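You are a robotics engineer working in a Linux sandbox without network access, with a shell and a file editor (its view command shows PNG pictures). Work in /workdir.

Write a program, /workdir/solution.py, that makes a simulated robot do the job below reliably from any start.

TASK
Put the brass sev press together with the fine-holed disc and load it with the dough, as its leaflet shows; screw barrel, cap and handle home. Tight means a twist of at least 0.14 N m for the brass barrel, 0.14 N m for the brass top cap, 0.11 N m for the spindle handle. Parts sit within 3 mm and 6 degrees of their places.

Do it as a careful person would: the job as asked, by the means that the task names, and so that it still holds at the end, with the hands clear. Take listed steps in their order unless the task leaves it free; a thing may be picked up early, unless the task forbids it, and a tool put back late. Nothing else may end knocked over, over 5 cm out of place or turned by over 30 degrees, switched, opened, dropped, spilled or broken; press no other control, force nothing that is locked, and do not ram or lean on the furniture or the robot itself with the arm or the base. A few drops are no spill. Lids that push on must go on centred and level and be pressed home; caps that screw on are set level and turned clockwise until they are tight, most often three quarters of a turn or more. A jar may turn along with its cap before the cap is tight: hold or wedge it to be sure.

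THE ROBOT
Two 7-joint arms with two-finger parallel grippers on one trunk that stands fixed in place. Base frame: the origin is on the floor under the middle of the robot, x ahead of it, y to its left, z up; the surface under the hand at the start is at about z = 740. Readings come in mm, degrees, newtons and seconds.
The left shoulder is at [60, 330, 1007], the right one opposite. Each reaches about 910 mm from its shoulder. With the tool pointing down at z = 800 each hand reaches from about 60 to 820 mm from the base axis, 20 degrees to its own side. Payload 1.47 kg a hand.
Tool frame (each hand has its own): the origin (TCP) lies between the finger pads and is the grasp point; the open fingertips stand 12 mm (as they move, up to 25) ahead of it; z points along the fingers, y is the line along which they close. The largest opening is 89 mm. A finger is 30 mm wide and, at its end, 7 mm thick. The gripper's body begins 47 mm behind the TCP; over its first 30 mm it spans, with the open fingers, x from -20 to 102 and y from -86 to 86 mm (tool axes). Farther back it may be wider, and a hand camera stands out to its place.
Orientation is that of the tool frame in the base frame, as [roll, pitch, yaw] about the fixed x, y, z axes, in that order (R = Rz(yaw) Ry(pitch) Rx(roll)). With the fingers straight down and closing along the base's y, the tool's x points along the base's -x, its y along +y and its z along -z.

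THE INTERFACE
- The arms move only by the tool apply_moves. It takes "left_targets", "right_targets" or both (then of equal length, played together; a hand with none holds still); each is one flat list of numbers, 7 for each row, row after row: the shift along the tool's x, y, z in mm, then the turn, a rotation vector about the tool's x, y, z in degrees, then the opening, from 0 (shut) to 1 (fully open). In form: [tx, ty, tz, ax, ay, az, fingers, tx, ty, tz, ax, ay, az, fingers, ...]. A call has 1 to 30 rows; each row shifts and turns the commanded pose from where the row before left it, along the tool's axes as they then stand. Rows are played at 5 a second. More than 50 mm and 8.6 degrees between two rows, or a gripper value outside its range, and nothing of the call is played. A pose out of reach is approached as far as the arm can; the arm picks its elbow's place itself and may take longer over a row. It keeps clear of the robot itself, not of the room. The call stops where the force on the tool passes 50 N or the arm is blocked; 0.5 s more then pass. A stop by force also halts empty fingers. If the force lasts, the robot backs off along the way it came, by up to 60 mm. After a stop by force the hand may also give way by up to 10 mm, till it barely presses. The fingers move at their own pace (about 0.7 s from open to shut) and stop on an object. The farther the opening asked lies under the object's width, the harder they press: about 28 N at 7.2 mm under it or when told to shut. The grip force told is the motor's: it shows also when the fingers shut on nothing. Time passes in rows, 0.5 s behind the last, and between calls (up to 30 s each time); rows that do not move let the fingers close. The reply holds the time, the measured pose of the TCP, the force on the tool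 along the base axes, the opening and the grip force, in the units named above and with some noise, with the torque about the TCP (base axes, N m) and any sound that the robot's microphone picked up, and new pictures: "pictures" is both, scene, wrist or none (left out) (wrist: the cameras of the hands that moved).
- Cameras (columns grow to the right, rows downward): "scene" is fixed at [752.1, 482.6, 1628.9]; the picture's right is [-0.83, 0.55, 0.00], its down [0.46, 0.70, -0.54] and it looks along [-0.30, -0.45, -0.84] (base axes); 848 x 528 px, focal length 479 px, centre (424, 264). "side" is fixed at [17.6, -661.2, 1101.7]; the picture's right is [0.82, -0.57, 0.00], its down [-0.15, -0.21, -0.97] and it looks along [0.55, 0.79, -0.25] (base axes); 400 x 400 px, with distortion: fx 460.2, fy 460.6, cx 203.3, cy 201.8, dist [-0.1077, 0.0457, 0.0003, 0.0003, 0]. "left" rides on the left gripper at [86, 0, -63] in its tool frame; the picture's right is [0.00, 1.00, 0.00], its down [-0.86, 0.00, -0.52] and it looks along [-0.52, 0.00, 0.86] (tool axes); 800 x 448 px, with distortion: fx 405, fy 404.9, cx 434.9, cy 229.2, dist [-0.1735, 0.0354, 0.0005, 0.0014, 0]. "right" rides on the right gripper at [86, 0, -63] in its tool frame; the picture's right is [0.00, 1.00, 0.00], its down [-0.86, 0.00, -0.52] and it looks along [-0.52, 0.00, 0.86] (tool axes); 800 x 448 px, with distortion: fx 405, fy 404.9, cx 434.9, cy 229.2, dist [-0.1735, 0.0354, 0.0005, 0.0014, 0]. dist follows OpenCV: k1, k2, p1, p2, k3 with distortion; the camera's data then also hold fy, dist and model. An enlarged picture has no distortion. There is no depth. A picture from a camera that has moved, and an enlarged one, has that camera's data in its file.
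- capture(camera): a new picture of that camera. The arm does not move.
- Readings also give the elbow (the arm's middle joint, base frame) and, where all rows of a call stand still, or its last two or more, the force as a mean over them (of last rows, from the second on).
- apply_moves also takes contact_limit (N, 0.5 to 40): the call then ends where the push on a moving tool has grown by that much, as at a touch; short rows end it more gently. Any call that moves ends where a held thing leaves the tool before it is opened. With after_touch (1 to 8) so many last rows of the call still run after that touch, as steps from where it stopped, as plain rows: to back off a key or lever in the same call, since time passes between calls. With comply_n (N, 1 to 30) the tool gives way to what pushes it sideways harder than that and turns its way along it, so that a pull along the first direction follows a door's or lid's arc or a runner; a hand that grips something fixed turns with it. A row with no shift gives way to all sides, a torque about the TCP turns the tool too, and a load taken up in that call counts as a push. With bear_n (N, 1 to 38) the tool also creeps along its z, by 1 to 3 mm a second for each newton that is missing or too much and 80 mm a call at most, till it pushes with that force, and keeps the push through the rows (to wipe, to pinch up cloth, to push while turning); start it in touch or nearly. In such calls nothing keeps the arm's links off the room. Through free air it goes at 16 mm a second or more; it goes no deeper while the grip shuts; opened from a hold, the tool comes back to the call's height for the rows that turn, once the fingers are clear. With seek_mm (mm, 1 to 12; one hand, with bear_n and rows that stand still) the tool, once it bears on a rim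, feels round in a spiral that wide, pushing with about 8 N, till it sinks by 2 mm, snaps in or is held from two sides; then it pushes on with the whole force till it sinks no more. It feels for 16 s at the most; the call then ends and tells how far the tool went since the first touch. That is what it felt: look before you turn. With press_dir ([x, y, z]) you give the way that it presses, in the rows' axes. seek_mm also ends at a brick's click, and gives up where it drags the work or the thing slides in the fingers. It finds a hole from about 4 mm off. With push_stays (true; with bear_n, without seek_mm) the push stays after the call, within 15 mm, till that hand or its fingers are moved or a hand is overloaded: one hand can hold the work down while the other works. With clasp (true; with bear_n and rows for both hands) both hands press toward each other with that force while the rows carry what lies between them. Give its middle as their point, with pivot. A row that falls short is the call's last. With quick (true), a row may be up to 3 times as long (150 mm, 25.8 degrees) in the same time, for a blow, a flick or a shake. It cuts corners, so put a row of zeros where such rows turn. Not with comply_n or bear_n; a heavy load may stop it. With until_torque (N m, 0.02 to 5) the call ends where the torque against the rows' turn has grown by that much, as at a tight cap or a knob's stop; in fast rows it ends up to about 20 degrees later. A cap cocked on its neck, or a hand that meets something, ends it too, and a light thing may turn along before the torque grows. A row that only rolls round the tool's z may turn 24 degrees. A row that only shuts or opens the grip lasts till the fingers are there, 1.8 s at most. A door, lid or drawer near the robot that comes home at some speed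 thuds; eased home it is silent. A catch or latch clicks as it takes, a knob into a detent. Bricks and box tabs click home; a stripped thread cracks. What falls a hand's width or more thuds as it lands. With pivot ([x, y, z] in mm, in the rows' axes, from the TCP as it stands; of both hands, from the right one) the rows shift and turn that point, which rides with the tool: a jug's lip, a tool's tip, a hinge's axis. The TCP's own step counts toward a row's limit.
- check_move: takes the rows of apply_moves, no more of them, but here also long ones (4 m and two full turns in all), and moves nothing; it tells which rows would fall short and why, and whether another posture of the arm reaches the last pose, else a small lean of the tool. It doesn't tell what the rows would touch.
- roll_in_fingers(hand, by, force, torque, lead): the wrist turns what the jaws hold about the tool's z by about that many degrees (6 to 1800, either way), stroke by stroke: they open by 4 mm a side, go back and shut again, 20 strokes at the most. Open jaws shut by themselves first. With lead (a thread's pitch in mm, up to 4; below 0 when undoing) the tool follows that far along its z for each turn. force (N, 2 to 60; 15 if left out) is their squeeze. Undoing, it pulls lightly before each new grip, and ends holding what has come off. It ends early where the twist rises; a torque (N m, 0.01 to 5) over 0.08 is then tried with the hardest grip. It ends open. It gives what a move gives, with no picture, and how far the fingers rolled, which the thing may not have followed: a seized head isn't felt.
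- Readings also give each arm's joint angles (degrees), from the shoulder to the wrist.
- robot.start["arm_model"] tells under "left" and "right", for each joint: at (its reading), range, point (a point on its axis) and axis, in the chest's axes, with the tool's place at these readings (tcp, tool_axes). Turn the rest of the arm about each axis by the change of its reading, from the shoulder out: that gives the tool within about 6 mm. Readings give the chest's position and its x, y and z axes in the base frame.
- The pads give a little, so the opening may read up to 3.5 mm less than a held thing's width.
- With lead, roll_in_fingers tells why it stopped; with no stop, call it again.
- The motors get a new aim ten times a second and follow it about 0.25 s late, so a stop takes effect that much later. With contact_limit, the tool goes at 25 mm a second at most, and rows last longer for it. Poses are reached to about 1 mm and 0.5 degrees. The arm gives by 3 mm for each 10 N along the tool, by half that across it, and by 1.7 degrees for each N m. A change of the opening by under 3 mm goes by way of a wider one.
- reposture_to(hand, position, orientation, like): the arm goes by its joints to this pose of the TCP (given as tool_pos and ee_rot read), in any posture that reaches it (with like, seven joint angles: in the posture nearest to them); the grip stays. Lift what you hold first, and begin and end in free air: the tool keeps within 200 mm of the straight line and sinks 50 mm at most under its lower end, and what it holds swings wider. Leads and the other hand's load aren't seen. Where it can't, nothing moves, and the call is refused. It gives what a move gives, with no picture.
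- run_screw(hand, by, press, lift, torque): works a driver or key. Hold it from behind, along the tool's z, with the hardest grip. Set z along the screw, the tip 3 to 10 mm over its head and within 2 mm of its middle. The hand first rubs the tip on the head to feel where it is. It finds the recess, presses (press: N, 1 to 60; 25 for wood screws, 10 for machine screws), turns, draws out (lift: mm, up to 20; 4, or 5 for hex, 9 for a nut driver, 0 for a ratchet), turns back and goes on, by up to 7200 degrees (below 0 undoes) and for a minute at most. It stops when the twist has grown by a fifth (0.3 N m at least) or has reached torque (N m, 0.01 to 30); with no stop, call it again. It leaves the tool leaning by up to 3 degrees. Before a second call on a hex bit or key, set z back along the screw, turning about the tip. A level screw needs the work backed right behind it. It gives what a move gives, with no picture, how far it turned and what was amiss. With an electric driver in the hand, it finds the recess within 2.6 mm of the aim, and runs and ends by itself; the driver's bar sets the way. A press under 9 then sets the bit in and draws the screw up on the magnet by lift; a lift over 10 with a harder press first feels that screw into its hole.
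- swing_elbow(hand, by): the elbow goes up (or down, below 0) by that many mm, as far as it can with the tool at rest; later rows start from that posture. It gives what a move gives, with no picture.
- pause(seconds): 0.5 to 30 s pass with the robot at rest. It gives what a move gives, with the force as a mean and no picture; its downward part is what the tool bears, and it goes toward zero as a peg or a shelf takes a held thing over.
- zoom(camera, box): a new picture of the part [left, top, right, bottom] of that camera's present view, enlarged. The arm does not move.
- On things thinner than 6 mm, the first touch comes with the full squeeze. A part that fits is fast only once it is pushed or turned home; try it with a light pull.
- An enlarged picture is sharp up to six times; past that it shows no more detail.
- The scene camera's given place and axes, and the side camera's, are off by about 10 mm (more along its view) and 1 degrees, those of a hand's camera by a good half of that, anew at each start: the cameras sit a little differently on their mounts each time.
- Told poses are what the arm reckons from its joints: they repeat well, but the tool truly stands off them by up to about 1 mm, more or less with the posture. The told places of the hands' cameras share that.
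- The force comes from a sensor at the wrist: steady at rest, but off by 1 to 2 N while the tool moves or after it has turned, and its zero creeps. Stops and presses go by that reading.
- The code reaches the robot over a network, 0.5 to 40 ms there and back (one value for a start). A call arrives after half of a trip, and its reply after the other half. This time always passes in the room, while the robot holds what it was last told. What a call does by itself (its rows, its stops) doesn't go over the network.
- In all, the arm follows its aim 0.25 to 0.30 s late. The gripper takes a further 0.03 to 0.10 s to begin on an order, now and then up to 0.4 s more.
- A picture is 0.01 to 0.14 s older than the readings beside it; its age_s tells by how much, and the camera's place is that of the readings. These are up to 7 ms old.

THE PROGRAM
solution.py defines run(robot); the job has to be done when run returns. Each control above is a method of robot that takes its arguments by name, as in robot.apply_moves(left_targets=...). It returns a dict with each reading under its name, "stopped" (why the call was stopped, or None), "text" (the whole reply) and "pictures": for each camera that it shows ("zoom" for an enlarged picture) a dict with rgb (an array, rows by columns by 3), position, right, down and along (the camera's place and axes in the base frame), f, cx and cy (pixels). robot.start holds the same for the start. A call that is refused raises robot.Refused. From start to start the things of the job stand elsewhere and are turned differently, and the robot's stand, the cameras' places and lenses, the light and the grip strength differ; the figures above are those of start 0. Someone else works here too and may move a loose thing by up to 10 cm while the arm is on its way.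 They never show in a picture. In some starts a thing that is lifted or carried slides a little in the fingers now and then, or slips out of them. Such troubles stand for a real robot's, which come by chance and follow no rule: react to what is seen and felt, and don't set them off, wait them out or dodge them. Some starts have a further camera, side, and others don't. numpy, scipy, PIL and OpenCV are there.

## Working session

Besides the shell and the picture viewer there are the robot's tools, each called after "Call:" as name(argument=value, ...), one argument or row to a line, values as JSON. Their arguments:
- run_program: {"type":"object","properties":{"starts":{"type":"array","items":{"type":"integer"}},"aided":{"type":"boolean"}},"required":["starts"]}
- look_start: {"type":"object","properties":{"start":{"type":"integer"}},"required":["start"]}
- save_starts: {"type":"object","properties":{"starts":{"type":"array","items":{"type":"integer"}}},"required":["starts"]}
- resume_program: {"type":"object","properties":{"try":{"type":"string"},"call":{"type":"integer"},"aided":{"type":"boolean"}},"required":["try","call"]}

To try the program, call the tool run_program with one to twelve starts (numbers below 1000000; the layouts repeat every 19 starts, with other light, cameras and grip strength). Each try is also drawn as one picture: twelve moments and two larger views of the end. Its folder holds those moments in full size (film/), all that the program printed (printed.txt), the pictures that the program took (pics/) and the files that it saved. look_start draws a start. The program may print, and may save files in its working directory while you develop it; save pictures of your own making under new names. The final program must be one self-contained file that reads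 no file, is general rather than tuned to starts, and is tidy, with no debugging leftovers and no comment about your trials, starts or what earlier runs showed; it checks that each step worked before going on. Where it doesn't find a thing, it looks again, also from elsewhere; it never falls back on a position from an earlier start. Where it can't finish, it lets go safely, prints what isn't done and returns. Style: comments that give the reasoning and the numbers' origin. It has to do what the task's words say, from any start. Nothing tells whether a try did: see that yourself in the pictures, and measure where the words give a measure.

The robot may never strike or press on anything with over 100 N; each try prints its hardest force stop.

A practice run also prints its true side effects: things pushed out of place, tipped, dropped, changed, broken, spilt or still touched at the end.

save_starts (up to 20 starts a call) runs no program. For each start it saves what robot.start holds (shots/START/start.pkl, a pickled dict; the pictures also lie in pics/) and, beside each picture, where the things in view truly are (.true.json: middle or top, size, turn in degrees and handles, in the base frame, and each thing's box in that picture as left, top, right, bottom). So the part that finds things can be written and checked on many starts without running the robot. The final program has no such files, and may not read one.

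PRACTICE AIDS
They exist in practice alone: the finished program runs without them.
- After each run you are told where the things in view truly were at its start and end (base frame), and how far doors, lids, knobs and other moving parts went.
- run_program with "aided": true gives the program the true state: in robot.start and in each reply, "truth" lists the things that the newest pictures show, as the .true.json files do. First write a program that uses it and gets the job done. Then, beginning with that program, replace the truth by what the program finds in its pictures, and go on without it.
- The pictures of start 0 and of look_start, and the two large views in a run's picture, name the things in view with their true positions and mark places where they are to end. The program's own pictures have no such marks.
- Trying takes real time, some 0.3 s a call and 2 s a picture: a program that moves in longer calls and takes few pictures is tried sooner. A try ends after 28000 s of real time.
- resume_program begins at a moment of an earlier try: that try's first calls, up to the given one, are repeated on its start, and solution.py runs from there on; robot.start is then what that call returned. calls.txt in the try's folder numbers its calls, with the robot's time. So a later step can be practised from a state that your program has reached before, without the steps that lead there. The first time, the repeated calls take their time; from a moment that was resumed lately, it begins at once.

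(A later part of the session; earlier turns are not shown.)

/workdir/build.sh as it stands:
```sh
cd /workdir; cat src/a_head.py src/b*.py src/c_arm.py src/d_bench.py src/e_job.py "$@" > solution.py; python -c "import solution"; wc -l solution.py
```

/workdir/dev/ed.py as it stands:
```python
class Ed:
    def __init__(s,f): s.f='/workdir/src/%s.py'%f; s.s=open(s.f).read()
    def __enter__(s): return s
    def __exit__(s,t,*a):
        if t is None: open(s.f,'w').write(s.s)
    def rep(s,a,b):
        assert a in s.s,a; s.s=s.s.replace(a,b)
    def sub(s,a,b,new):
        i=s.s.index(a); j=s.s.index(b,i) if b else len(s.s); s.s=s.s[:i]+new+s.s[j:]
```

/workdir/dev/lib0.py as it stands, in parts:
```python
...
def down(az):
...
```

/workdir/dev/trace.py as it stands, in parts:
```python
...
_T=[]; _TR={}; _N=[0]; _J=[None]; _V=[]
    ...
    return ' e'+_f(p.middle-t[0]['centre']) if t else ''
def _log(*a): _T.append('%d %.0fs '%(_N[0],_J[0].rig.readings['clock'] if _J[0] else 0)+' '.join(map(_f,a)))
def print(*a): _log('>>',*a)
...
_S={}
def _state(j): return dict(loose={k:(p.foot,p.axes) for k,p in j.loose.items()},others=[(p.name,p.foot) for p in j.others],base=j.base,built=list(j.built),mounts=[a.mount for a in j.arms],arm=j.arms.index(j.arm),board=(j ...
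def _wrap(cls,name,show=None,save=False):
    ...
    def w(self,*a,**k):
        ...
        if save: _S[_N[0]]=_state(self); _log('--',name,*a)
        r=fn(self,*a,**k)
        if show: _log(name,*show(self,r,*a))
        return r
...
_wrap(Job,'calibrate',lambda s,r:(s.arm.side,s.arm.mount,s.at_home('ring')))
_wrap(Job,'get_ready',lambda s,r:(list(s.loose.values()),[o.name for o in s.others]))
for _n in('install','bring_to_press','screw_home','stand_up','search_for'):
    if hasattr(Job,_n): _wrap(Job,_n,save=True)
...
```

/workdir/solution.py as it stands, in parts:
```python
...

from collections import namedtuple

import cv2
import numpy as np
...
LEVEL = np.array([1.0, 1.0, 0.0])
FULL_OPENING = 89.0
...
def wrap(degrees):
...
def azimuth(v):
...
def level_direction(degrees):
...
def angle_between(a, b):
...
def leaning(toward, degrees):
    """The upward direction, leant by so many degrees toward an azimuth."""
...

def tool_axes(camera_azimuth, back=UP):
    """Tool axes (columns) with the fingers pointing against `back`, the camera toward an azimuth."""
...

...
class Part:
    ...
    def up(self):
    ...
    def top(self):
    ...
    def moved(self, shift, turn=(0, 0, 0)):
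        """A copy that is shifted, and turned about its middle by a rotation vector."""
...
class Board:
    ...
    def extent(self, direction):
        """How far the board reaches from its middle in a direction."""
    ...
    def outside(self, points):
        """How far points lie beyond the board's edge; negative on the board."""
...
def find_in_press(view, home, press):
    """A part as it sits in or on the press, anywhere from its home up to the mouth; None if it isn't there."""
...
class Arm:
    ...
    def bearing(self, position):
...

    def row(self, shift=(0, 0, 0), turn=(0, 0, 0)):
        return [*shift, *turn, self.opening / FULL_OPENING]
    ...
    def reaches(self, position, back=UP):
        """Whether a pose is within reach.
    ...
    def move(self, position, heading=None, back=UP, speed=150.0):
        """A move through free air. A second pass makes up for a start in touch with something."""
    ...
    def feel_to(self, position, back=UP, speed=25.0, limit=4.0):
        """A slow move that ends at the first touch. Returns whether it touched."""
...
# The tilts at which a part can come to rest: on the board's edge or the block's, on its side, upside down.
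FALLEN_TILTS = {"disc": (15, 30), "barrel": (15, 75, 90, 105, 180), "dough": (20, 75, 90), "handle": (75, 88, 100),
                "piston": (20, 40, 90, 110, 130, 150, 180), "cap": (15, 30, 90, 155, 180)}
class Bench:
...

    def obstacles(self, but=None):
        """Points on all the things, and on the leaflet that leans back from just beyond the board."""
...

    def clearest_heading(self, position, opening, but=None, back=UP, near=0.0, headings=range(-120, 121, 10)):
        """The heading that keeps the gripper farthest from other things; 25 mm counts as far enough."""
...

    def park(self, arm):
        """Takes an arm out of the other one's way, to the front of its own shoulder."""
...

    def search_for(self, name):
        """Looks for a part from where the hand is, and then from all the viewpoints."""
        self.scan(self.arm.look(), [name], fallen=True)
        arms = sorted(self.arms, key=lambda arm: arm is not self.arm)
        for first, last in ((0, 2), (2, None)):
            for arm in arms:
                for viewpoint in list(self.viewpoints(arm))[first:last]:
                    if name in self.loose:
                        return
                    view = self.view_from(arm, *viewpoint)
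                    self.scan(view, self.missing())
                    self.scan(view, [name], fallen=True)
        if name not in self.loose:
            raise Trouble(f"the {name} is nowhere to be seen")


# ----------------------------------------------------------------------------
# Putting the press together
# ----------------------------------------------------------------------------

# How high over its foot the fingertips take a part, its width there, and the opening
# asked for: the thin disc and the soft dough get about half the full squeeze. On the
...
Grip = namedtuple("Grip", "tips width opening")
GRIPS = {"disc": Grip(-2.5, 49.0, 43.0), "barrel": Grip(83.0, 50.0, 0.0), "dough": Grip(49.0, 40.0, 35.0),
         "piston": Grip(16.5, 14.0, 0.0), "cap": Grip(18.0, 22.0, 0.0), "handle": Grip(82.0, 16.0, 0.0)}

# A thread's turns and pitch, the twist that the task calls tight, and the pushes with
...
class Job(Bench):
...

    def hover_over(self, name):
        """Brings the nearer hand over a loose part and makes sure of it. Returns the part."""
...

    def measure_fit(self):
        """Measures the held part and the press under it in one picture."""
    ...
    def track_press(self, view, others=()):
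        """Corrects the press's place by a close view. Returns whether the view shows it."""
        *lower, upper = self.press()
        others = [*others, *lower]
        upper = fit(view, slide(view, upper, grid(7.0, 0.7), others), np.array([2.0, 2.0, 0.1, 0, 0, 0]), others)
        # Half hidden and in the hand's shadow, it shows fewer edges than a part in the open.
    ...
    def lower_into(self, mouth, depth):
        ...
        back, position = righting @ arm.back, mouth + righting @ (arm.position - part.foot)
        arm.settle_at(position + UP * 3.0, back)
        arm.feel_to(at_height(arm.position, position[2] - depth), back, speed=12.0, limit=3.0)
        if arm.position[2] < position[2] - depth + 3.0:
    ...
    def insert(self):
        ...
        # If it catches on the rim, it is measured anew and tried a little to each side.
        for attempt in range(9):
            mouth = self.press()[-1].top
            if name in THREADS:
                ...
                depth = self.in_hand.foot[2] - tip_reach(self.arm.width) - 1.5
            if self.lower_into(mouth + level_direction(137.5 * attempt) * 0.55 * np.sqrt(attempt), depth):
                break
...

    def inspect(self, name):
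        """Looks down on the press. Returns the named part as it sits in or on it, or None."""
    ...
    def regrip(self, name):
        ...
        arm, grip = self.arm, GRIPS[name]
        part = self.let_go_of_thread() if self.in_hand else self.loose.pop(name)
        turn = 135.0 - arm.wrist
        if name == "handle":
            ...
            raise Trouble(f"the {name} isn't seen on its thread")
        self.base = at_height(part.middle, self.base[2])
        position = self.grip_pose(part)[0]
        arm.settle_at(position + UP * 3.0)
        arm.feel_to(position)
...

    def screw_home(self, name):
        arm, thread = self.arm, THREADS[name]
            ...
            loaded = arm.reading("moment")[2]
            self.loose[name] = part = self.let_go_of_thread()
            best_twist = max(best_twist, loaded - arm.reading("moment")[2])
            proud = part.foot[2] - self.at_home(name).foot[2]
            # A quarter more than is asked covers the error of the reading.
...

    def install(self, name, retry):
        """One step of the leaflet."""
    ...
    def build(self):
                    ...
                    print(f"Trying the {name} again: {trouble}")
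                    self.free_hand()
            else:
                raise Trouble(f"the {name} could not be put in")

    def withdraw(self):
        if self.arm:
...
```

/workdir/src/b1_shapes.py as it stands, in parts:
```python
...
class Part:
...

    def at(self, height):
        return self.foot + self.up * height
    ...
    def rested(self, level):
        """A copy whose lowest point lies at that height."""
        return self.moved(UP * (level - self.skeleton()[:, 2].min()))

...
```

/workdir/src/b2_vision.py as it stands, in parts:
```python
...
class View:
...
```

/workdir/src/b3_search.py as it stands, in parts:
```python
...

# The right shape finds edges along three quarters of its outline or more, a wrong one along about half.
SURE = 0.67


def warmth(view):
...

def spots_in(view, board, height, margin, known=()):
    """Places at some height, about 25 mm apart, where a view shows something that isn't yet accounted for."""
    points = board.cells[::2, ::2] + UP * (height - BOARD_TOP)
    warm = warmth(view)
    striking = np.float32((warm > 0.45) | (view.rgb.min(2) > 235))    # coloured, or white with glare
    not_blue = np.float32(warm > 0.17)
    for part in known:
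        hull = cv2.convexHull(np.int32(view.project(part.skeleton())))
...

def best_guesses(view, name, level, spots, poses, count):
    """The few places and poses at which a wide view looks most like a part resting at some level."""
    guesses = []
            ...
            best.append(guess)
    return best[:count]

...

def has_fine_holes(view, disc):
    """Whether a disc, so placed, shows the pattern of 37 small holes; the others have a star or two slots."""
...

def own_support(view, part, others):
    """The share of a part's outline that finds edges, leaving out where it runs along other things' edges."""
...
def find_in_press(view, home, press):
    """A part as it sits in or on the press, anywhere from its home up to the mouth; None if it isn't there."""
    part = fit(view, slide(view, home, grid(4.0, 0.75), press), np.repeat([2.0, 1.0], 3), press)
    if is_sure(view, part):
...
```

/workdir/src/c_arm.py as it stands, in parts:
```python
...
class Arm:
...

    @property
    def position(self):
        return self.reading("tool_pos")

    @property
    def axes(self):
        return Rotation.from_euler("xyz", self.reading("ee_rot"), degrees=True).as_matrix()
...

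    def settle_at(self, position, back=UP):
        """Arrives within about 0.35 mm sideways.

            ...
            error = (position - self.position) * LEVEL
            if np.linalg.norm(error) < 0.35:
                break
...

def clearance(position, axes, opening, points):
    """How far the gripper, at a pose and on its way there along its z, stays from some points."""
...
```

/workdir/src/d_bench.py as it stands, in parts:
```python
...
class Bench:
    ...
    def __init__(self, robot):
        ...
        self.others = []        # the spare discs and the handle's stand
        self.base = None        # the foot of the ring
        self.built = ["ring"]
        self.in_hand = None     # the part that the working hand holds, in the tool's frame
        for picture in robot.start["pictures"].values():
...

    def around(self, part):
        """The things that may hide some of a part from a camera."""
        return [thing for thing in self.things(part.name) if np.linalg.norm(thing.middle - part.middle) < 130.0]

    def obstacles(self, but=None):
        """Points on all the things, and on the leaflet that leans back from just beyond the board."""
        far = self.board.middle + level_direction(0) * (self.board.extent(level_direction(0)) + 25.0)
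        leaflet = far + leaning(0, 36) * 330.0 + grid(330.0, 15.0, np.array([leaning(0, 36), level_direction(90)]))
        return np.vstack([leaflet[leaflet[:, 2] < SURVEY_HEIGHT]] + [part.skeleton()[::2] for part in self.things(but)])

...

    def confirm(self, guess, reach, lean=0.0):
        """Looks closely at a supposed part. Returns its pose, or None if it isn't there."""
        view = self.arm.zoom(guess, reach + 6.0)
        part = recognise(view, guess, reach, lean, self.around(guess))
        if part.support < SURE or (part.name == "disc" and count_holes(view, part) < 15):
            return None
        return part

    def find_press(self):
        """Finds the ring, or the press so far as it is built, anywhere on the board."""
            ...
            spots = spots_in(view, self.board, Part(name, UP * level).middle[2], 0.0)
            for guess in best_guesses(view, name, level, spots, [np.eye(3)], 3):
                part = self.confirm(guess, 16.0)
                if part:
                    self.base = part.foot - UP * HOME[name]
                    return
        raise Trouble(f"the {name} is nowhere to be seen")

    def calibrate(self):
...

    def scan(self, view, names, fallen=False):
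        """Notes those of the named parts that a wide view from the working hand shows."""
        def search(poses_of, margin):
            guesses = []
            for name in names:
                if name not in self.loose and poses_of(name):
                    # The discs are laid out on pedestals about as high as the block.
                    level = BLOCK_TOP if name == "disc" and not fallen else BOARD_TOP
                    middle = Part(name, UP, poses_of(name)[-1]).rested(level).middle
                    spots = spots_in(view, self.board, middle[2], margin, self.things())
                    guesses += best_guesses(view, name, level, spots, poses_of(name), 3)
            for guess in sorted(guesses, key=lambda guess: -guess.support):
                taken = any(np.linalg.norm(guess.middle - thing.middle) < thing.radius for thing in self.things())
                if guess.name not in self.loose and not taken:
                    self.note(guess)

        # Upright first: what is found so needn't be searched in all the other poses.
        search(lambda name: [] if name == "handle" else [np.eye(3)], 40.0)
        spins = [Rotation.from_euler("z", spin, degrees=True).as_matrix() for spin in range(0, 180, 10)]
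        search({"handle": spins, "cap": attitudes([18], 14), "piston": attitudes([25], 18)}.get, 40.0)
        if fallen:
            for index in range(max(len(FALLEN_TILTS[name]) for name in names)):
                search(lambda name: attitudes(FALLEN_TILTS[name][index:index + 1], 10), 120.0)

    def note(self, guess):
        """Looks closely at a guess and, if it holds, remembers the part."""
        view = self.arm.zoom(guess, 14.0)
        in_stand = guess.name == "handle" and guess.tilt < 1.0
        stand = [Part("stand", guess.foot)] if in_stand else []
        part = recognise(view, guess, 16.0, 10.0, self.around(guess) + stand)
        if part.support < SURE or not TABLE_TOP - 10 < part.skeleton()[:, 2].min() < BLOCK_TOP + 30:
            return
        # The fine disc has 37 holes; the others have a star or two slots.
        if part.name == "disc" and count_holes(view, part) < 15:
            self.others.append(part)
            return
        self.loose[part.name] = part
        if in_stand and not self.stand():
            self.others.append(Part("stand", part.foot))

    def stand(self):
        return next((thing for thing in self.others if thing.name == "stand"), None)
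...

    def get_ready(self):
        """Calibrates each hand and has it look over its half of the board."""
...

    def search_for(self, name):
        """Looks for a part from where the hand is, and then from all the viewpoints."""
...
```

```bash
cd /workdir/dev && python - <<'E'
from ed import *
with Ed('b3_search') as e:
    e.sub("def has_fine_holes","def own_support",'''def holes_in(view, disc):
    """Where on a disc's face there are small holes. The fine disc has 37, the others a star or two slots."""
    face = grid(20.0, 0.2, disc.axes.T[:2]).reshape(201, 201, 3) + disc.top
    grey = sample(cv2.cvtColor(view.rgb, cv2.COLOR_RGB2GRAY).astype(np.float32), view.project(face))
    steel = cv2.morphologyEx(grey, cv2.MORPH_CLOSE, np.ones((19, 19)))
    _, _, stats, middles = cv2.connectedComponentsWithStats(np.uint8(cv2.blur(grey, (3, 3)) < 0.8 * steel))
    sizes, middles = stats[:, [cv2.CC_STAT_WIDTH, cv2.CC_STAT_HEIGHT]] * 0.2, middles * 0.2 - 20.0
    return middles[np.all((sizes > 0.9) & (sizes < 4.0), axis=1) & (np.linalg.norm(middles, axis=1) < 19.0)]


def is_sure(view, part):
    return part.support >= SURE and (part.name != "disc" or len(holes_in(view, part)) >= 15)


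def disc_lies_at(view, disc):
    """Whether the outer 18 holes show as their circle of 15.2 mm radius, which they don't on a tilted disc."""
    holes = holes_in(view, disc)
    if len(holes) < 25:
        return False
    middles = grid(2.0, 0.2)[:, None, :2]
    return (np.abs(np.linalg.norm(holes - middles, axis=2) - 15.2) < 0.35).sum(1).max() >= 15


''')
    e.sub("    part = fit(view, slide(view, home, grid(4.0","    rises = ",'''    if home.name == "disc":
        # Its outline is lost among its reflections in the ring's wall.
        if disc_lies_at(view, home):
            return home
    else:
        part = fit(view, slide(view, home, grid(4.0, 0.75), press), np.repeat([2.0, 1.0], 3), press)
        if is_sure(view, part):
            return part
''')
    e.rep('''def best_guesses(view, name, level, spots, poses, count):
    """The few places and poses at which a wide view looks most like a part resting at some level."""''','''def best_guesses(view, name, level, spots, poses):
    """The three places and poses at which a wide view looks most like a part resting at some level."""''')
    e.rep("return best[:count]","return best[:3]")
    e.rep('''def spots_in(view, board, height, margin, known=()):
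    """Places at some height, about 25 mm apart, where a view shows something that isn't yet accounted for."""
    points = board.cells[::2, ::2] + UP * (height - BOARD_TOP)
    warm = warmth(view)
    striking = np.float32((warm > 0.45) | (view.rgb.min(2) > 235))    # coloured, or white with glare
    not_blue = np.float32(warm > 0.17)
''','''def spots_in(view, board, height, margin, known=()):
    """Places at some height, about 25 mm apart, where a view shows something that isn't yet accounted for."""
    points = board.cells[::2, ::2] + UP * (height - BOARD_TOP)
    warm = warmth(view)
    striking = np.float32((warm > 0.45) | (view.rgb.min(2) > 235))    # coloured, or white with glare
    not_blue = np.float32(warm > 0.17)
''')
with Ed('c_arm') as e:
    e.sub("def clearance(",None,'''def gripper_boxes(opening):
    """Opposite corners, in the tool's frame, of boxes round one half of the gripper."""
    return np.array([((-15, opening / 2, -20), (15, opening / 2 + 14, tip_reach(opening))),     # finger
                     ((-20, -50, -50), (20, opening / 2 + 42, -18)),                           # its links
                     ((-22, -50, -80), (22, 86, -47)),                                         # body
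                     ((-50, -50, -300), (50, 55, -80)),                                        # wrist
                     ((0, -50, -300), (104, 30, -45)),                                         # camera
                     ((-120, -50, -300), (120, 120, -200))])                                   # forearm's end


def clearance(position, axes, opening, points):
    """How far the gripper, at a pose and on its way there along its z, stays from some points."""
    local = (points - position) @ axes
    local[:, 1] = np.abs(local[:, 1])
    boxes = gripper_boxes(opening)
    beyond = np.maximum(boxes[:, :1] - local, local - boxes[:, 1:])
    return float(np.min(np.linalg.norm(np.maximum(beyond, 0), axis=2) + np.minimum(beyond.max(2), 0)))
''')
    e.rep('''    def settle_at(self, position, back=UP):
        """Arrives within about 0.35 mm sideways.''','''    def settle_at(self, position, back=UP, within=0.6):
        """Arrives within so many mm sideways.''')
    e.rep("np.linalg.norm(error) < 0.35","np.linalg.norm(error) < within")
with Ed('d_bench') as e:
    e.rep("""# The right shape finds edges along three quarters of its outline or more, a wrong one along about half.
SURE = 0.67

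""","")
    e.rep("""        self.base = None        # the foot of the ring
""","""        self.base = None        # the foot of the ring
        self.block = None       # where it stood at first, in the middle of its block
""")
    e.sub("    def around(self","    def obstacles",'''    def around(self, part):
        """The things that may hide some of a part from a camera."""
        things = [thing for thing in self.things()
                  if thing.name != part.name and np.linalg.norm(thing.middle - part.middle) < 130.0]
        if part.name == "ring" and "disc" in self.built:
            things.append(Part("disc", part.at(HOME["disc"])))
        return things

''')
    e.sub("    def confirm(self","    def find_press",'''    def confirm(self, guess, reach, lean=0.0):
        """Looks closely at a supposed part. Returns its pose, or None if it isn't there."""
        view = self.arm.zoom(guess, reach + 6.0)
        part = recognise(view, guess, reach, lean, self.around(guess))
        return part if is_sure(view, part) else None

''')
    e.rep("spots, [np.eye(3)], 3)","spots, [np.eye(3)])")
    e.sub("    def scan(self","    def stand(self",'''    def scan(self, view, names, fallen=False):
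        """Notes those of the named parts that a wide view from the working hand shows."""
        def search(tilts, margin):
            guesses = []
            for name in tilts.keys() & set(names) - self.loose.keys():
                # The discs are laid out on pedestals about as high as the block.
                level = BLOCK_TOP if name == "disc" and not fallen else BOARD_TOP
                poses = attitudes(tilts[name], 12.0)
                middle = Part(name, UP, poses[len(poses) // 2]).rested(level).middle
                spots = spots_in(view, self.board, middle[2], margin, self.things())
                guesses += best_guesses(view, name, level, spots, poses)
            for guess in sorted(guesses, key=lambda guess: -guess.support):
                self.note(guess)

        if "handle" in names and not self.stand():
            names = [*names, "stand"]
        # Upright first: what is found so needn't be sought in all the other poses.
        search(dict.fromkeys(("disc", "barrel", "dough", "piston", "cap", "stand"), [0]), 40.0)
        if "handle" in names and self.stand() and view.shows(self.stand().at(95.0)):
            self.note(Part("handle", self.stand().foot))
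        search({"cap": [18], "piston": [25]}, 40.0)
        if fallen:
            search(FALLEN_TILTS, 150.0)

    def note(self, guess):
        """Looks closely at a guess and, if it holds, remembers the part."""
        known = guess.name in self.loose or guess.name == "stand" and self.stand()
        if known or any(np.linalg.norm(guess.middle - thing.middle) < thing.radius for thing in self.things()):
            return
        view = self.arm.zoom(guess, 14.0)
        part = recognise(view, guess, 16.0, 10.0, self.around(guess))
        # With so many poses to try, a fallen part needs more to show for it.
        if part.support < SURE + 0.05 * (part.tilt > 40.0) or not TABLE_TOP - 10 < part.bottom < BLOCK_TOP + 15:
            return
        if part.name == "stand" or not is_sure(view, part):
            self.others.append(part)
        else:
            self.loose[part.name] = part

''')
    e.sub("    def get_ready(self","    def search_for",'''    def get_ready(self, arm):
        """Calibrates a hand and has it look over its half of the board."""
        self.use(arm)
        for attempt in range(4):
            try:
                if attempt or self.base is None:
                    self.find_press()
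                    # An uncalibrated camera can't tell the block from the board; the touch can.
                    self.base[2] = BOARD_TOP if attempt == 2 else BLOCK_TOP
                self.calibrate()
                break
            except Trouble as trouble:
                print(f"Looking for the ring again: {trouble}.")
        else:
            raise Trouble("the foot ring could not be measured")
        for viewpoint in list(self.viewpoints(arm))[:2]:
            self.scan(self.view_from(arm, *viewpoint), self.missing())

''')
    e.rep("""                    self.base = part.foot - UP * HOME[name]
""","""                    self.base = part.foot - UP * HOME[name]
                    if self.block is None:
                        self.block = at_height(self.base, BLOCK_TOP)
""")
with Ed('b1_shapes') as e:
    e.rep('''    def at(self, height):''','''    @property
    def bottom(self):
        """The height of its lowest point."""
        return self.skeleton()[:, 2].min()

    def at(self, height):''')
    e.rep("UP * (level - self.skeleton()[:, 2].min())","UP * (level - self.bottom)")
E
python t8.py 020_start1 020_start2 020_start5 020_start6 | head -1; grep -m3 'rec ring' ../runs/020_start*/trace.txt | cut -c1-120
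```

```text
('disc', 'there') 0:0,0 0:0,0 0:0,0 0:0,0 0:0,0 0:0,0
../runs/020_start1/trace.txt:6 23s   rec ring[557.9,32.3,764.7] t1 s0.84 e[3.8,7.2,0.7]
../runs/020_start1/trace.txt:8 27s   rec ring[553.0,30.9,764.0] t1 s0.88 e[-1.1,5.8,0.0]
../runs/020_start1/trace.txt:10 29s   rec ring[550.5,23.0,763.3] t0 s0.91 e[-3.5,-1.9,-0.7]
../runs/020_start2/trace.txt:5 16s   rec ring[509.5,-25.7,765.1] t0 s0.86 e[0.6,1.4,1.1]
../runs/020_start2/trace.txt:7 19s   rec ring[508.8,-25.1,766.3] t0 s0.87 e[-0.2,2.0,2.3]
../runs/020_start2/trace.txt:9 22s   rec ring[505.9,-26.9,764.3] t0 s0.97 e[-3.1,0.1,0.3]
../runs/020_start5/trace.txt:6 23s   rec ring[396.3,153.5,766.2] t0 s0.46 e[-155.7,126.5,2.2]
../runs/020_start5/trace.txt:7 23s   rec ring[547.6,34.3,752.2] t0 s0.86 e[-4.3,7.3,-11.8]
../runs/020_start5/trace.txt:9 27s   rec ring[545.3,29.3,752.3] t0 s0.85 e[-6.7,2.3,-11.7]
../runs/020_start6/trace.txt:6 22s   rec ring[459.0,79.7,756.0] t1 s0.87 e[3.9,-0.3,-8.0]
../runs/020_start6/trace.txt:8 26s   rec ring[458.8,80.9,756.6] t1 s0.87 e[3.7,0.8,-7.4]
../runs/020_start6/trace.txt:10 28s   rec ring[456.4,83.2,763.2] t0 s0.95 e[1.4,3.2,-0.8]
```

```bash
cd /workdir/dev && python - <<'E'
from ed import *
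with Ed('d_bench') as e:
    e.rep("""        known = guess.name in self.loose or guess.name == "stand" and self.stand()
        if known or any(np.linalg.norm(guess.middle - thing.middle) < thing.radius for thing in self.things()):
            return
""","""        for thing in self.things():
            if thing.name == guess.name != "disc" or np.linalg.norm(guess.middle - thing.middle) < thing.radius:
                return
""")
    e.sub("    def search_for",None,'''    def search_for(self, name):
        """Looks for a part from where the hand is, and then from all the viewpoints."""
        def views():
            yield self.arm.look()
            arms = sorted(self.arms, key=lambda arm: arm is not self.arm)
            for some in (slice(2), slice(2, None)):
                for arm in arms:
                    for viewpoint in list(self.viewpoints(arm))[some]:
                        yield self.view_from(arm, *viewpoint)

        for view in views():
            if name == "disc":
                # Glare may have hidden the holes of a disc that was taken for a spare one.
                self.others = [thing for thing in self.others if thing.name != "disc"]
            self.scan(view, self.missing())
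            if name not in self.loose:
                self.scan(view, [name], fallen=True)
            if name in self.loose:
                return
        raise Trouble(f"the {name} is nowhere to be seen")
''')
    e.sub("""        if "handle" in names and not self.stand():""","    def note(",'''        if fallen:
            search(FALLEN_TILTS, 150.0)
            return
        if "handle" in names and not self.stand():
            names = [*names, "stand"]
        # Upright first: what is found so needn't be sought in other poses.
        search(dict.fromkeys(("disc", "barrel", "dough", "piston", "cap", "stand"), [0]), 40.0)
        if "handle" in names and self.stand() and view.shows(self.stand().at(95.0)):
            self.note(Part("handle", self.stand().foot))
        search({"cap": [18], "piston": [25]}, 40.0)

''')
    e.rep('FALLEN_TILTS = {"disc": (15, 30),','FALLEN_TILTS = {"disc": (0, 15, 30),')
with Ed('e_job') as e:
    e.rep('''GRIPS = {"disc": Grip(-2.5, 49.0, 43.0), "barrel": Grip(83.0, 50.0, 0.0), "dough": Grip(49.0, 40.0, 35.0),
         "piston": Grip(16.5, 14.0, 0.0), "cap": Grip(18.0, 22.0, 0.0), "handle": Grip(82.0, 16.0, 0.0)}
''','''GRIPS = {"ring": Grip(8.0, 59.0, 0.0), "disc": Grip(-2.5, 49.0, 43.0), "barrel": Grip(83.0, 50.0, 0.0),
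         "dough": Grip(49.0, 40.0, 35.0), "piston": Grip(16.5, 14.0, 0.0), "cap": Grip(18.0, 22.0, 0.0),
         "handle": Grip(82.0, 16.0, 0.0)}

# A fallen part is taken across its waist: how far from its foot that may be, its width
# there, and how far the hand may then lean before its wrist would meet the table.
Waist = namedtuple("Waist", "places width most_lean")
WAISTS = {"barrel": Waist((56.0, 46.0), 50.0, 85.0), "dough": Waist((38.0,), 40.0, 73.0),
          "piston": Waist((3.0,), 43.6, 68.0), "cap": Waist((8.0,), 59.0, 68.0),
          "handle": Waist((58.0, 48.0), 10.0, 90.0)}
''')
    e.sub("    def hover_over(","    def measure_fit",'''    def approach(self, part):
        """Brings the working hand over a part. Returns the part as seen from there, or None."""
        arm, name = self.arm, part.name
        position, back = self.grip_pose(part) if part.tilt < 40.0 else (part.middle, UP)
        headings = range(-120, 121, 10)
        if name == "handle":
            headings = [heading for heading in self.bar_headings(arm, part) if abs(heading) < 130]
        heading = self.clearest_heading(position, GRIPS[name].width + 20.0, name, back, 60.0, headings)
        hover = position + back * max(TRAVEL_HEIGHT - position[2], 50.0) / back[2]
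        arm.rise(TRAVEL_HEIGHT)
        arm.opening = FULL_OPENING
        arm.move(hover, heading + arm.bearing(position) - arm.bearing(hover), back)
        return self.confirm(part, 16.0, 20.0)

    def hover_over(self, name):
        """Brings the nearer hand over a loose part and makes sure of it. Returns the part."""
        for _ in range(4):
            if name not in self.loose:
                self.search_for(name)
            part = self.loose[name]
            self.use(self.nearest_arm(part.middle))
            seen = self.approach(part)
            if seen is None:
                del self.loose[name]
                continue
            self.loose[name] = seen
            if np.linalg.norm(seen.middle - part.middle) < 12.0 and angle_between(seen.up, part.up) < 8.0:
                return seen
        raise Trouble(f"the {name} isn't found again where it was seen")

    def close_on(self, part, width=None):
        grip = GRIPS[part.name]
        self.arm.grip(grip.opening)
        if not self.arm.holds(width or grip.width):
            raise Trouble(f"the fingers shut to {self.arm.width:.0f} mm on the {part.name}")
        self.hold(part)
        self.loose.pop(part.name, None)

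    def reach_for(self, part, position, back):
        """Goes along the tool's axis to 5 mm short of a grip. Returns the part as seen from there."""
        arm = self.arm
        arm.move(position + back * ((arm.position - position) @ back), back=back)
        if arm.feel_to(position + back * 5.0, back):
            self.loose.clear()
            raise Trouble(f"the hand touched something on its way down to the {part.name}")
        seen = self.confirm(part, 5.0)
        if seen is None or np.linalg.norm(seen.middle - part.middle) > 7.0:
            raise Trouble(f"the {part.name} is no longer between the fingers")
        return seen

    def pick(self, part):
        """Takes a standing part from the hand's place over it."""
        arm = self.arm
        arm.grip(GRIPS[part.name].width + 22.0 if part.name != "handle" else 50.0)
        position, back = self.grip_pose(part)
        part = self.reach_for(part, position, back)
        position = self.grip_pose(part)[0]
        arm.settle_at(position + back * 3.0, back)
        arm.feel_to(position, back)
        self.close_on(part)

    @staticmethod
    def waist_pose(part, place, lean):
        """Where the TCP goes to take a fallen part with the hand leaning toward its top, and that direction."""
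        back, waist = leaning(azimuth(part.up), lean), part.at(place)
        # The tips go 7 mm past the widest place if their corners still clear the ground.
        past = min(7.0, (waist[2] - part.bottom - 1.0 - 7.0 * np.sin(np.radians(lean))) / back[2])
        return waist + back * (tip_reach(WAISTS[part.name].width) - past), back

    def pick_fallen(self, part):
        """Takes a fallen part across its waist, with the camera toward its top."""
        waist, points, choices = WAISTS[part.name], self.obstacles(part.name, block=True), []
        opening = waist.width + 20.0
        # The dough is the same either way up.
        ends = [part, part.moved(0, part.axes[:, 0] * 180.0)] if part.name == "dough" else [part]
        for arm, end, place, lean in product(self.arms, ends, waist.places, (0.0, 8.0, 16.0, 26.0)):
            position, back = self.waist_pose(end, place, lean)
            heading = arm.heading_toward(azimuth(end.up), position)
            if arm.reaches(position + back * 150.0, back):
                room = clearance(position, tool_axes(azimuth(end.up), back), opening, points)
                shortfall = max(end.tilt - lean - waist.most_lean, 0.0)
                merit = min(room, 12.0) - shortfall / 2 - abs(lean - 16.0) / 8 - (heading / 90.0) ** 2
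                choices.append((merit, arm, end, place, lean, heading))
        if not choices:
            raise Trouble(f"the {part.name} lies out of reach")
        _, arm, part, place, lean, heading = max(choices, key=lambda choice: choice[0])
        position, back = self.waist_pose(part, place, lean)
        hover = position + back * (TRAVEL_HEIGHT - position[2]) / back[2]
        self.use(arm)
        arm.opening = opening
        arm.move(hover, heading + arm.bearing(position) - arm.bearing(hover), back)
        part = self.reach_for(part, position, back)
        arm.feel_to(self.waist_pose(part, place, lean)[0], back, speed=10.0)
        self.close_on(part, waist.width)

    def put_down(self):
        """Stands the held part on a bare spot of the board, or the handle in its stand."""
        arm, part, choices = self.arm, self.in_hand, []
        stand = self.stand() if part.name == "handle" else None
        spots = [stand.top] if stand else [
            spot for spot in self.board.bare_spots()
            if all(np.linalg.norm((spot - thing.middle) * LEVEL) > 90.0 for thing in self.things())]
        lean = np.degrees(np.arctan2(part.up[0], -part.up[2]))
        lean = min(lean, WAISTS[part.name].most_lean) if lean > 40.0 else lean
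        points = self.obstacles(block=True)
        high = TRAVEL_HEIGHT + (45.0 if lean > 40.0 else max(part.height - 20.0, 0.0))
        # A hand that leans far does so sideways, clear of the wrist's dead point in line with the forearm.
        for spot, heading in product(spots, [side * turn for side in (-1, 1) for turn in range(60, 136, 15)]):
            back = leaning(heading + arm.bearing(spot), -lean)
            axes = tool_axes(heading + arm.bearing(spot), back)
            wrist_corner = [-50.0, 0.0, -80.0] @ axes[2] - 10.0
            position = at_height(spot - axes @ part.middle, spot[2] - min(*part.skeleton() @ axes[2], wrist_corner))
            if arm.reaches(position, back) and arm.reaches(at_height(position, high), back):
                room = min(clearance(position, axes, arm.width + 20.0, points), 30.0)
                merit = room - np.linalg.norm(position - arm.position) / 50 - abs(heading - arm.heading) / 50
                choices.append((merit, position, heading + arm.bearing(spot) - arm.bearing(position), back))
        if not choices:
            raise Trouble(f"there is no room to put the {part.name} down")
        _, position, heading, back = max(choices, key=lambda choice: choice[0])
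        arm.rise(high)
        arm.move(at_height(position, high), heading, back)
        arm.move(position + UP * 25.0, back=back, speed=80.0)
        if stand:
            self.hold(self.confirm(self.held(), 6.0, 10.0) or self.held())
            if not any(self.lower_into(stand.top + offset, 16.0) for offset in spiral(14, 1.5)):
                raise Trouble("the handle catches on its stand")
        else:
            arm.feel_to(position - UP * 5.0, back, speed=12.0, limit=3.0)
        self.release(arm.width + 20.0)
        arm.move(arm.position + arm.back * 50.0, back=arm.back)
        arm.rise(high)
        arm.move(at_height(arm.position, TRAVEL_HEIGHT + 20.0))

    def recentre_press(self):
        """Puts the press back if it has been moved toward the block's edge, where it could tip or be out of reach."""
        if np.linalg.norm(self.base - self.block) < 30.0:
            return
        self.use(self.nearest_arm(self.base))
        arm, upper = self.arm, self.approach(self.press()[-1])
        if upper is None:
            self.find_press()
            return
        self.pick(upper)
        place = at_height(self.block, arm.position[2] + self.block[2] - self.base[2])
        self.in_hand = None
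        arm.rise(place[2] + 5.0)
        arm.feel_to(place + UP * 5.0)
        arm.feel_to(at_height(arm.position, place[2] - 2.0), speed=8.0)
        self.release(arm.width + 16.0)
        self.base = at_height(arm.position, self.block[2])
        print("The press had been moved and is back in the middle of its block.")

    def carry(self, foot):
        """Lifts the held part clear of what may be in its way and takes it, upright, to a place."""
        arm, part = self.arm, self.held()
        # A thing may have been moved by 100 mm since it was seen; the gripper is 60 mm wide of its axis.
        path = np.linspace(part.foot, foot, 20)
        tops = [thing.skeleton()[:, 2].max() for thing in self.things()
                if np.linalg.norm((path - thing.middle) * LEVEL, axis=1).min() < 160.0]
        clear = max(foot[2], max(tops, default=0.0) + 12.0)
        arm.rise(arm.position[2] + clear - part.bottom)
        position = foot + UP * self.in_hand.foot[2]
        unturned = arm.heading + arm.bearing(arm.position) - arm.bearing(position)
        heading = self.clearest_heading(position - UP * 15.0, arm.width, "press", near=unturned)
        arm.move(position + UP * (clear - foot[2]), heading)
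        if clear > foot[2] + 2.0 and arm.feel_to(position):
            raise Trouble(f"the {part.name} touched something before it reached the press")

''')
    e.rep('''        *lower, upper = self.press()
        others = [*others, *lower]
''','''        upper = self.press()[-1]
        others = [*others, *self.around(upper)]
''')
    e.rep("arm.settle_at(position + UP * 3.0, back)\n        arm.feel_to(at_height","arm.settle_at(position + UP * 3.0, back, within=0.35)\n        arm.feel_to(at_height")
    e.rep("for attempt in range(9):\n            mouth","for offset in spiral(9, 0.55):\n            mouth")
    e.rep("mouth + level_direction(137.5 * attempt) * 0.55 * np.sqrt(attempt), depth","mouth + offset, depth")
    e.sub("    def inspect(","    def screw_home",'''    def inspect(self, name, looks):
        """Looks down on the press from up to so many sides. Returns the named part as it sits there, or None."""
        arm, home = self.arm, self.at_home(name)
        place = self.press()[-1].top + UP * (115.0 if name in ("barrel", "handle") else 70.0)
        place[2] = max(place[2], TRAVEL_HEIGHT)
        arm.rise(place[2])
        arm.opening = FULL_OPENING
        heading = np.clip(arm.heading, -120.0, 120.0)
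        for _ in range(looks):
            # With the camera nearly overhead it sees down into the barrel.
            aside = level_direction(heading + arm.bearing(place)) * (45.0 if name in ("dough", "piston") else 0.0)
            arm.move(place - aside, heading)
            view = arm.zoom(self.press()[-1], 12.0, home.skeleton())
            part = find_in_press(view, home, self.press())
            if part:
                return part
            heading = (heading + 200.0) % 240.0 - 120.0
        return None

    def regrip(self, name):
        """Lets go of a part on its thread, turns the hand back and takes hold again."""
        arm = self.arm
        if self.in_hand:
            self.let_go_of_thread()
        turn = 135.0 - arm.wrist
        if name == "handle":
            turn -= (arm.heading + turn - self.bar_headings(arm, self.loose[name])[0]) % 180.0
        arm.roll(-turn)
        part = self.see_on_thread(name)
        position = self.grip_pose(part)[0]
        arm.settle_at(position + UP * 3.0)
        arm.feel_to(position)
        self.close_on(part)

    def let_go_of_thread(self):
        """Opens the hand and lifts it off the shoulder that it bore on."""
        arm, part = self.arm, self.held()
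        # The handle's bar needs the full opening to pass between the fingers.
        self.release(FULL_OPENING if part.name == "handle" else arm.width + 16.0)
        arm.rise(arm.position[2] + 8.0)
        self.loose[part.name] = part

    def see_on_thread(self, name):
        part = self.confirm(self.loose[name], 8.0)
        if part is None:
            raise Trouble(f"the {name} isn't seen on its thread")
        self.loose[name] = part
        self.base = at_height(part.middle, self.base[2])
        return part

''')
    e.rep('''            self.loose[name] = part = self.let_go_of_thread()
''','''            self.let_go_of_thread()
''')
    e.rep("proud = part.foot[2] - self.at_home","proud = self.see_on_thread(name).foot[2] - self.at_home")
    e.rep("""                self.base = at_height(part.middle, self.base[2])
                del self.loose[name]
""","")
    e.sub("    def install(","    def withdraw",'''    def set_in(self, name, retry):
        """Gets a part into its place or onto its thread."""
        # A part that slipped over the press may well have fallen into it.
        part = self.inspect(name, looks=1) if retry else None
        if part:
            self.loose[name] = part
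        if self.sits_right(part):
            return
        self.recentre_press()
        part = self.hover_over(name)
        # A quarter turn at a time rights a part that lies upside down.
        for _ in range(3):
            if part.tilt > 40.0:
                self.pick_fallen(part)
                self.put_down()
                part = self.hover_over(name)
        if part.tilt > 40.0:
            raise Trouble(f"the {name} doesn't stay upright")
        self.pick(part)
        self.bring_to_press()
        self.insert()
        if name not in THREADS and not self.sits_right(self.inspect(name, looks=3)):
            raise Trouble(f"the {name} isn't seen to lie in its place")

    def install(self, name):
        """One step of the leaflet."""
        for attempt in range(6):
            seated = False
            try:
                self.set_in(name, retry=attempt > 0)
                seated = True
                if name in THREADS:
                    self.screw_home(name)
            except Trouble as trouble:
                print(f"Trouble with the {name}: {trouble}.")
                self.free_hand(put_down=not seated)
            else:
                self.loose.pop(name, None)
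                self.built.append(name)
                return
        raise Trouble(f"the {name} could not be put in")

    def free_hand(self, put_down):
        """Lets go, after putting down what the hand may still carry, and lifts the hand clear."""
        arm = self.arm
        if put_down and self.in_hand and arm.width > arm.opening + 1.5:
            try:
                self.put_down()
            except Trouble as trouble:
                print(f"Setting it down here instead: {trouble}.")
                arm.feel_to(at_height(arm.position, BLOCK_TOP + 20.0), arm.back)
        self.release(arm.width + 12.0)
        arm.rise(max(TRAVEL_HEIGHT, min(arm.position[2] + 30.0, SURVEY_HEIGHT - 20.0)))

    def build(self):
        first = self.nearest_arm(self.board.middle)
        for arm in sorted(self.arms, key=lambda arm: arm is not first):
            self.get_ready(arm)
        for name in STEPS:
            self.install(name)

''')
    e.rep("            self.free_hand()\n            self.park","            self.free_hand(put_down=True)\n            self.park")
with Ed('d_bench') as e:
    e.rep("    def park(self, arm):","""    def nearest_arm(self, point):
        return min(self.arms, key=lambda arm: np.linalg.norm(point - arm.shoulder))

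    def park(self, arm):""")
    e.sub("    def obstacles(","    def clearest_heading",'''    def obstacles(self, but=None, block=False):
        """Points on all the things, on the leaflet that leans back from just beyond the board, and on the block."""
        far = self.board.middle + level_direction(0) * (self.board.extent(level_direction(0)) + 25.0)
        leaflet = far + leaning(0, 36) * 330.0 + grid(330.0, 15.0, np.array([leaning(0, 36), level_direction(90)]))
        points = [leaflet[leaflet[:, 2] < SURVEY_HEIGHT]] + [part.skeleton()[::2] for part in self.things(but)]
        if block:
            covered = self.board.cells[(self.board.blue | self.board.bare) == 0] + UP * (BLOCK_TOP - BOARD_TOP)
            points.append(covered[np.linalg.norm(covered - self.block, axis=1) < 90.0])
        return np.vstack(points)

''')
with Ed('c_arm') as e:
    e.rep("    def row(self,",'''    def heading_toward(self, camera_azimuth, position):
        """The heading that has the camera toward an azimuth; the elbow lends the wrist 15 degrees outward."""
        return wrap(camera_azimuth - self.bearing(position) - 15.0 * self.sign) + 15.0 * self.sign

    def row(self,''')
with Ed('a_head') as e:
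    e.rep("from collections import namedtuple\n","from collections import namedtuple\nfrom itertools import product\n")
    e.rep("def tool_axes(",'''def spiral(count, step):
    """Level offsets that spread evenly outward from zero, like the seeds of a sunflower."""
    return [level_direction(137.5 * index) * step * np.sqrt(index) for index in range(count)]


def tool_axes(''')
E
python - <<'E'
s=open('trace.py').read()
s=s.replace("_wrap(Job,'get_ready',lambda s,r:(list(s.loose.values()),[o.name for o in s.others]))","_wrap(Job,'get_ready',lambda s,r,a:(['%s:%.2f'%(k,p.support) for k,p in s.loose.items()],[o.name for o in s.others]))")
s=s.replace("'stand_up',","'pick_fallen','put_down',").replace("base=j.base,","base=j.base,block=j.block,blue=j.board.blue.copy(),bare=j.board.bare.copy(),").replace("        r=fn(self,*a,**k)\n","        r=fn(self,*a,**k)\n")
s=s.replace("def _log(*a): _T.append(","def _log(*a): _log2(*a); open('trace.txt','a').write(_T[-1]+'\\n')\ndef _log2(*a): _T.append(")
open('trace.py','w').write(s)
E
cat > drop.py <<'E'

# ---- development only: lets each part fall once, to exercise the recovery ----
_DROP={}
_carry=Job.carry
def _dropping(self,foot):
    name=self.in_hand.name; arm=self.arm
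    if not _DROP:
        rng=np.random.default_rng(int(abs(self.block[0])*1000)%9973); _DROP.update({n:rng.uniform(size=3) for n in DROPS}); _DROP['x']=0
    if name in _DROP:
        u=_DROP.pop(name)
        spots=[s for s in self.board.bare_spots() if all(np.linalg.norm((s-t.middle)*LEVEL)>110 for t in self.things()) and arm.reaches(s+UP*220) and self.board.outside(s)<-70]
        spot=spots[int(u[0]*len(spots))]
        tilt=dict(disc=0,barrel=33,dough=38,piston=10,cap=10,handle=20)[name]
        arm.rise(arm.position[2]+890-self.held().bottom); arm.move(at_height(spot,arm.position[2]),60)
        back=leaning(u[1]*360,tilt)
        while not arm.reaches(spot+UP*100+back*self.in_hand.foot[2],back): u[1]+=.1; back=leaning(u[1]*360,tilt)
        arm.move(spot+UP*100+back*self.in_hand.foot[2],back=back)
        arm.move(spot+UP*(40 if tilt!=10 else 100)+back*self.in_hand.foot[2],back=back)
        arm.grip(arm.width+30); self.in_hand=None
        raise Trouble('test drop')
    _carry(self,foot)
Job.carry=_dropping
DROPS=('disc','barrel','dough','handle')
E
cd ..; sh build.sh dev/drop.py dev/trace.py; python -m pyflakes solution.py 2>&1 | head
```

```text
1682 solution.py
python3.13: No module named pyflakes
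```

Call:
run_program(
  starts=[3,8],
  aided=true,
)

```text
start 3: the program ran to its end; ended at 795 s after 271 calls; force stops 0; side effects: press barrel is still touched; picture: runs/022_start3/film.png
truly, at the start (base frame, mm): brass foot ring middle [477.0, 9.0, 775.0], turned 178.0 degrees; fine-holed disc middle [431.0, 287.0, 763.0], turned -90.0 degrees; gram dough roll middle [323.0, -267.0, 780.0], turned 33.0 degrees; brass piston middle [237.0, -73.0, 761.0], turned -93.0 degrees; brass barrel middle [361.0, -52.0, 797.0], turned -42.0 degrees; brass top cap middle [268.0, 101.0, 763.0], turned -168.0 degrees; spindle handle middle [485.0, -223.0, 802.0], turned -90.0 degrees; slotted disc middle [387.0, 196.0, 763.0], turned -90.0 degrees; blue board middle [413.0, 36.0, 760.0], turned -90.0 degrees; star disc middle [341.0, 286.0, 763.0], turned -90.0 degrees; saffron napkin middle [483.0, -462.0, 760.0], its own corners [[573.0, -387.0, 741.0], [464.0, -417.0, 741.0], [414.0, -450.0, 741.0], [534.0, -529.0, 744.0]], 23% lying open
truly, at the end (base frame, mm): brass foot ring middle [477.0, 9.0, 775.0], turned 178.0 degrees; fine-holed disc middle [477.0, 8.0, 773.0], turned -82.0 degrees; gram dough roll middle [323.0, -267.0, 780.0], turned 33.0 degrees; brass piston middle [237.0, -73.0, 761.0], turned -93.0 degrees; brass barrel middle [655.0, 155.0, 766.0], turned 12.0 degrees; brass top cap middle [268.0, 101.0, 763.0], turned -168.0 degrees; spindle handle middle [485.0, -223.0, 802.0], turned -90.0 degrees; sev press leaflet middle [774.0, 204.0, 873.0], turned -75.0 degrees; blue board middle [413.0, 36.0, 760.0], turned -90.0 degrees; slotted disc middle [387.0, 196.0, 763.0], turned -90.0 degrees; saffron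 napkin middle [483.0, -462.0, 760.0], its own corners [[573.0, -387.0, 741.0], [464.0, -417.0, 741.0], [414.0, -450.0, 741.0], [534.0, -529.0, 744.0]], 23% lying open; star disc middle [341.0, 286.0, 763.0], turned -90.0 degrees

start 8: the program ran to its end; ended at 397 s after 262 calls; force stops 0; side effects: none; picture: runs/022_start8/film.png
truly, at the start (base frame, mm): brass foot ring middle [472.0, 95.0, 775.0], turned 142.0 degrees; fine-holed disc middle [485.0, 350.0, 763.0], turned -90.0 degrees; gram dough roll middle [348.0, -153.0, 780.0], turned -141.0 degrees; brass piston middle [474.0, -65.0, 762.0], turned 125.0 degrees; brass barrel middle [605.0, 228.0, 797.0], turned 99.0 degrees; brass top cap middle [579.0, -56.0, 763.0], turned -19.0 degrees; spindle handle middle [535.0, -160.0, 802.0], turned -90.0 degrees; slotted disc middle [440.0, 260.0, 763.0], turned -90.0 degrees; blue board middle [465.0, 100.0, 760.0], turned -90.0 degrees; star disc middle [395.0, 350.0, 763.0], turned -90.0 degrees; saffron napkin middle [533.0, -412.0, 760.0], its own corners [[623.0, -338.0, 741.0], [514.0, -367.0, 741.0], [464.0, -400.0, 741.0], [583.0, -479.0, 744.0]], 23% lying open; sev press leaflet middle [777.0, 215.0, 873.0], turned -93.0 degrees
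truly, at the end (base frame, mm): brass foot ring middle [469.0, 98.0, 775.0], turned 145.0 degrees; fine-holed disc middle [469.0, 98.0, 773.0], turned -104.0 degrees; gram dough roll middle [470.0, 97.0, 804.0], turned -116.0 degrees; brass piston middle [474.0, -65.0, 762.0], turned 125.0 degrees; brass barrel middle [469.0, 98.0, 822.0], turned 79.0 degrees; brass top cap middle [579.0, -56.0, 763.0], turned -19.0 degrees; spindle handle middle [535.0, -160.0, 802.0], turned -90.0 degrees; blue board middle [465.0, 100.0, 760.0], turned -90.0 degrees; slotted disc middle [440.0, 260.0, 763.0], turned -90.0 degrees; star disc middle [395.0, 350.0, 763.0], turned -90.0 degrees; sev press leaflet middle [777.0, 215.0, 873.0], turned -93.0 degrees
```

```bash
cd /workdir && cat > sum.sh <<'E'
for d in /workdir/runs/$1_*; do echo == $(basename $d); grep -E ">>|get_ready${2:+|$2}" -A0 --no-group-separator $d/trace.txt | cut -c1-${3:-150}; grep -A14 CRASH $d/trace.txt; done
E
sh sum.sh 022 'pick_fallen|put_down|close_on right [0-9]\.|search_for'
```

```text
== 022_start3
40 62s get_ready (barrel:0.90 dough:0.77 cap:0.93 handle:0.87 piston:0.96 disc:1.00) (disc stand disc disc disc)
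62 92s get_ready (barrel:0.90 dough:0.77 cap:0.93 handle:0.87 piston:0.96 disc:1.00) (disc stand disc disc disc)
78 114s >> Trouble with the disc: test drop.
82 120s -- search_for disc
140 200s >> Trouble with the barrel: test drop.
144 204s -- search_for barrel
155 282s -- pick_fallen barrel[640.9,202.0,763.7] t87 s0.80 e[-0.8,2.3,-0.0]
159 296s >> Trouble with the barrel: the hand touched something on its way down to the barrel.
163 301s -- search_for barrel
189 459s -- pick_fallen barrel[644.2,202.7,763.4] t87 s0.82 e[-0.1,2.1,-1.5]
193 474s >> Trouble with the barrel: the hand touched something on its way down to the barrel.
197 479s -- search_for barrel
215 564s -- pick_fallen barrel[645.3,202.5,764.0] t87 s0.86 e[0.8,1.8,-0.8]
219 580s >> Trouble with the barrel: the hand touched something on its way down to the barrel.
223 585s -- search_for barrel
240 673s -- pick_fallen barrel[644.0,202.3,764.1] t87 s0.84 e[-0.3,1.7,-0.7]
244 688s >> Trouble with the barrel: the hand touched something on its way down to the barrel.
248 693s -- search_for barrel
264 776s -- pick_fallen barrel[644.9,202.9,765.0] t87 s0.81 e[0.6,2.3,0.2]
271 795s >> CRASH y: _run(robot)
    self.pick_fallen(part)
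  File "solution.py", line 1300, in pick_fallen
271 795s >> cpu 773
271 795s >> CRASH y: _run(robot)
         ~~~~^^^^^^^
  File "solution.py", line 1594, in run
    stage()
    ~~~~~^^
  File "solution.py", line 1657, in w
    r=fn(self,*a,**k)
  File "solution.py", line 1582, in build
    self.install(name)
    ~~~~~~~~~~~~^^^^^^
  File "solution.py", line 1657, in w
    r=fn(self,*a,**k)
  File "solution.py", line 1552, in install
    self.set_in(name, retry=attempt > 0)
    ~~~~~~~~~~~^^^^^^^^^^^^^^^^^^^^^^^^^
== 022_start8
37 59s get_ready (dough:0.78 barrel:0.86 cap:0.92 piston:0.95 handle:0.91 disc:1.00) (disc stand disc disc)
59 89s get_ready (dough:0.78 barrel:0.86 cap:0.92 piston:0.95 handle:0.91 disc:1.00) (disc stand disc disc)
74 112s >> Trouble with the disc: test drop.
78 117s -- search_for disc
124 171s >> Trouble with the barrel: test drop.
128 175s -- search_for barrel
191 262s >> The barrel is home, twisted with 0.47 N m.
209 301s >> Trouble with the dough: test drop.
214 306s -- search_for dough
224 335s >> Trouble with the dough: the dough is no longer between the fingers.
231 349s -- search_for dough
256 392s >> Trouble with the dough: the right hand fell short of [470.  97. 939.].
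259 394s >> Stopped: the right hand fell short of [472.  95. 948.].
262 397s >> Stopped: the right hand fell short of [474.  93. 964.].
262 397s >> Not done: dough, piston, cap, handle.
262 397s >> cpu 52
```

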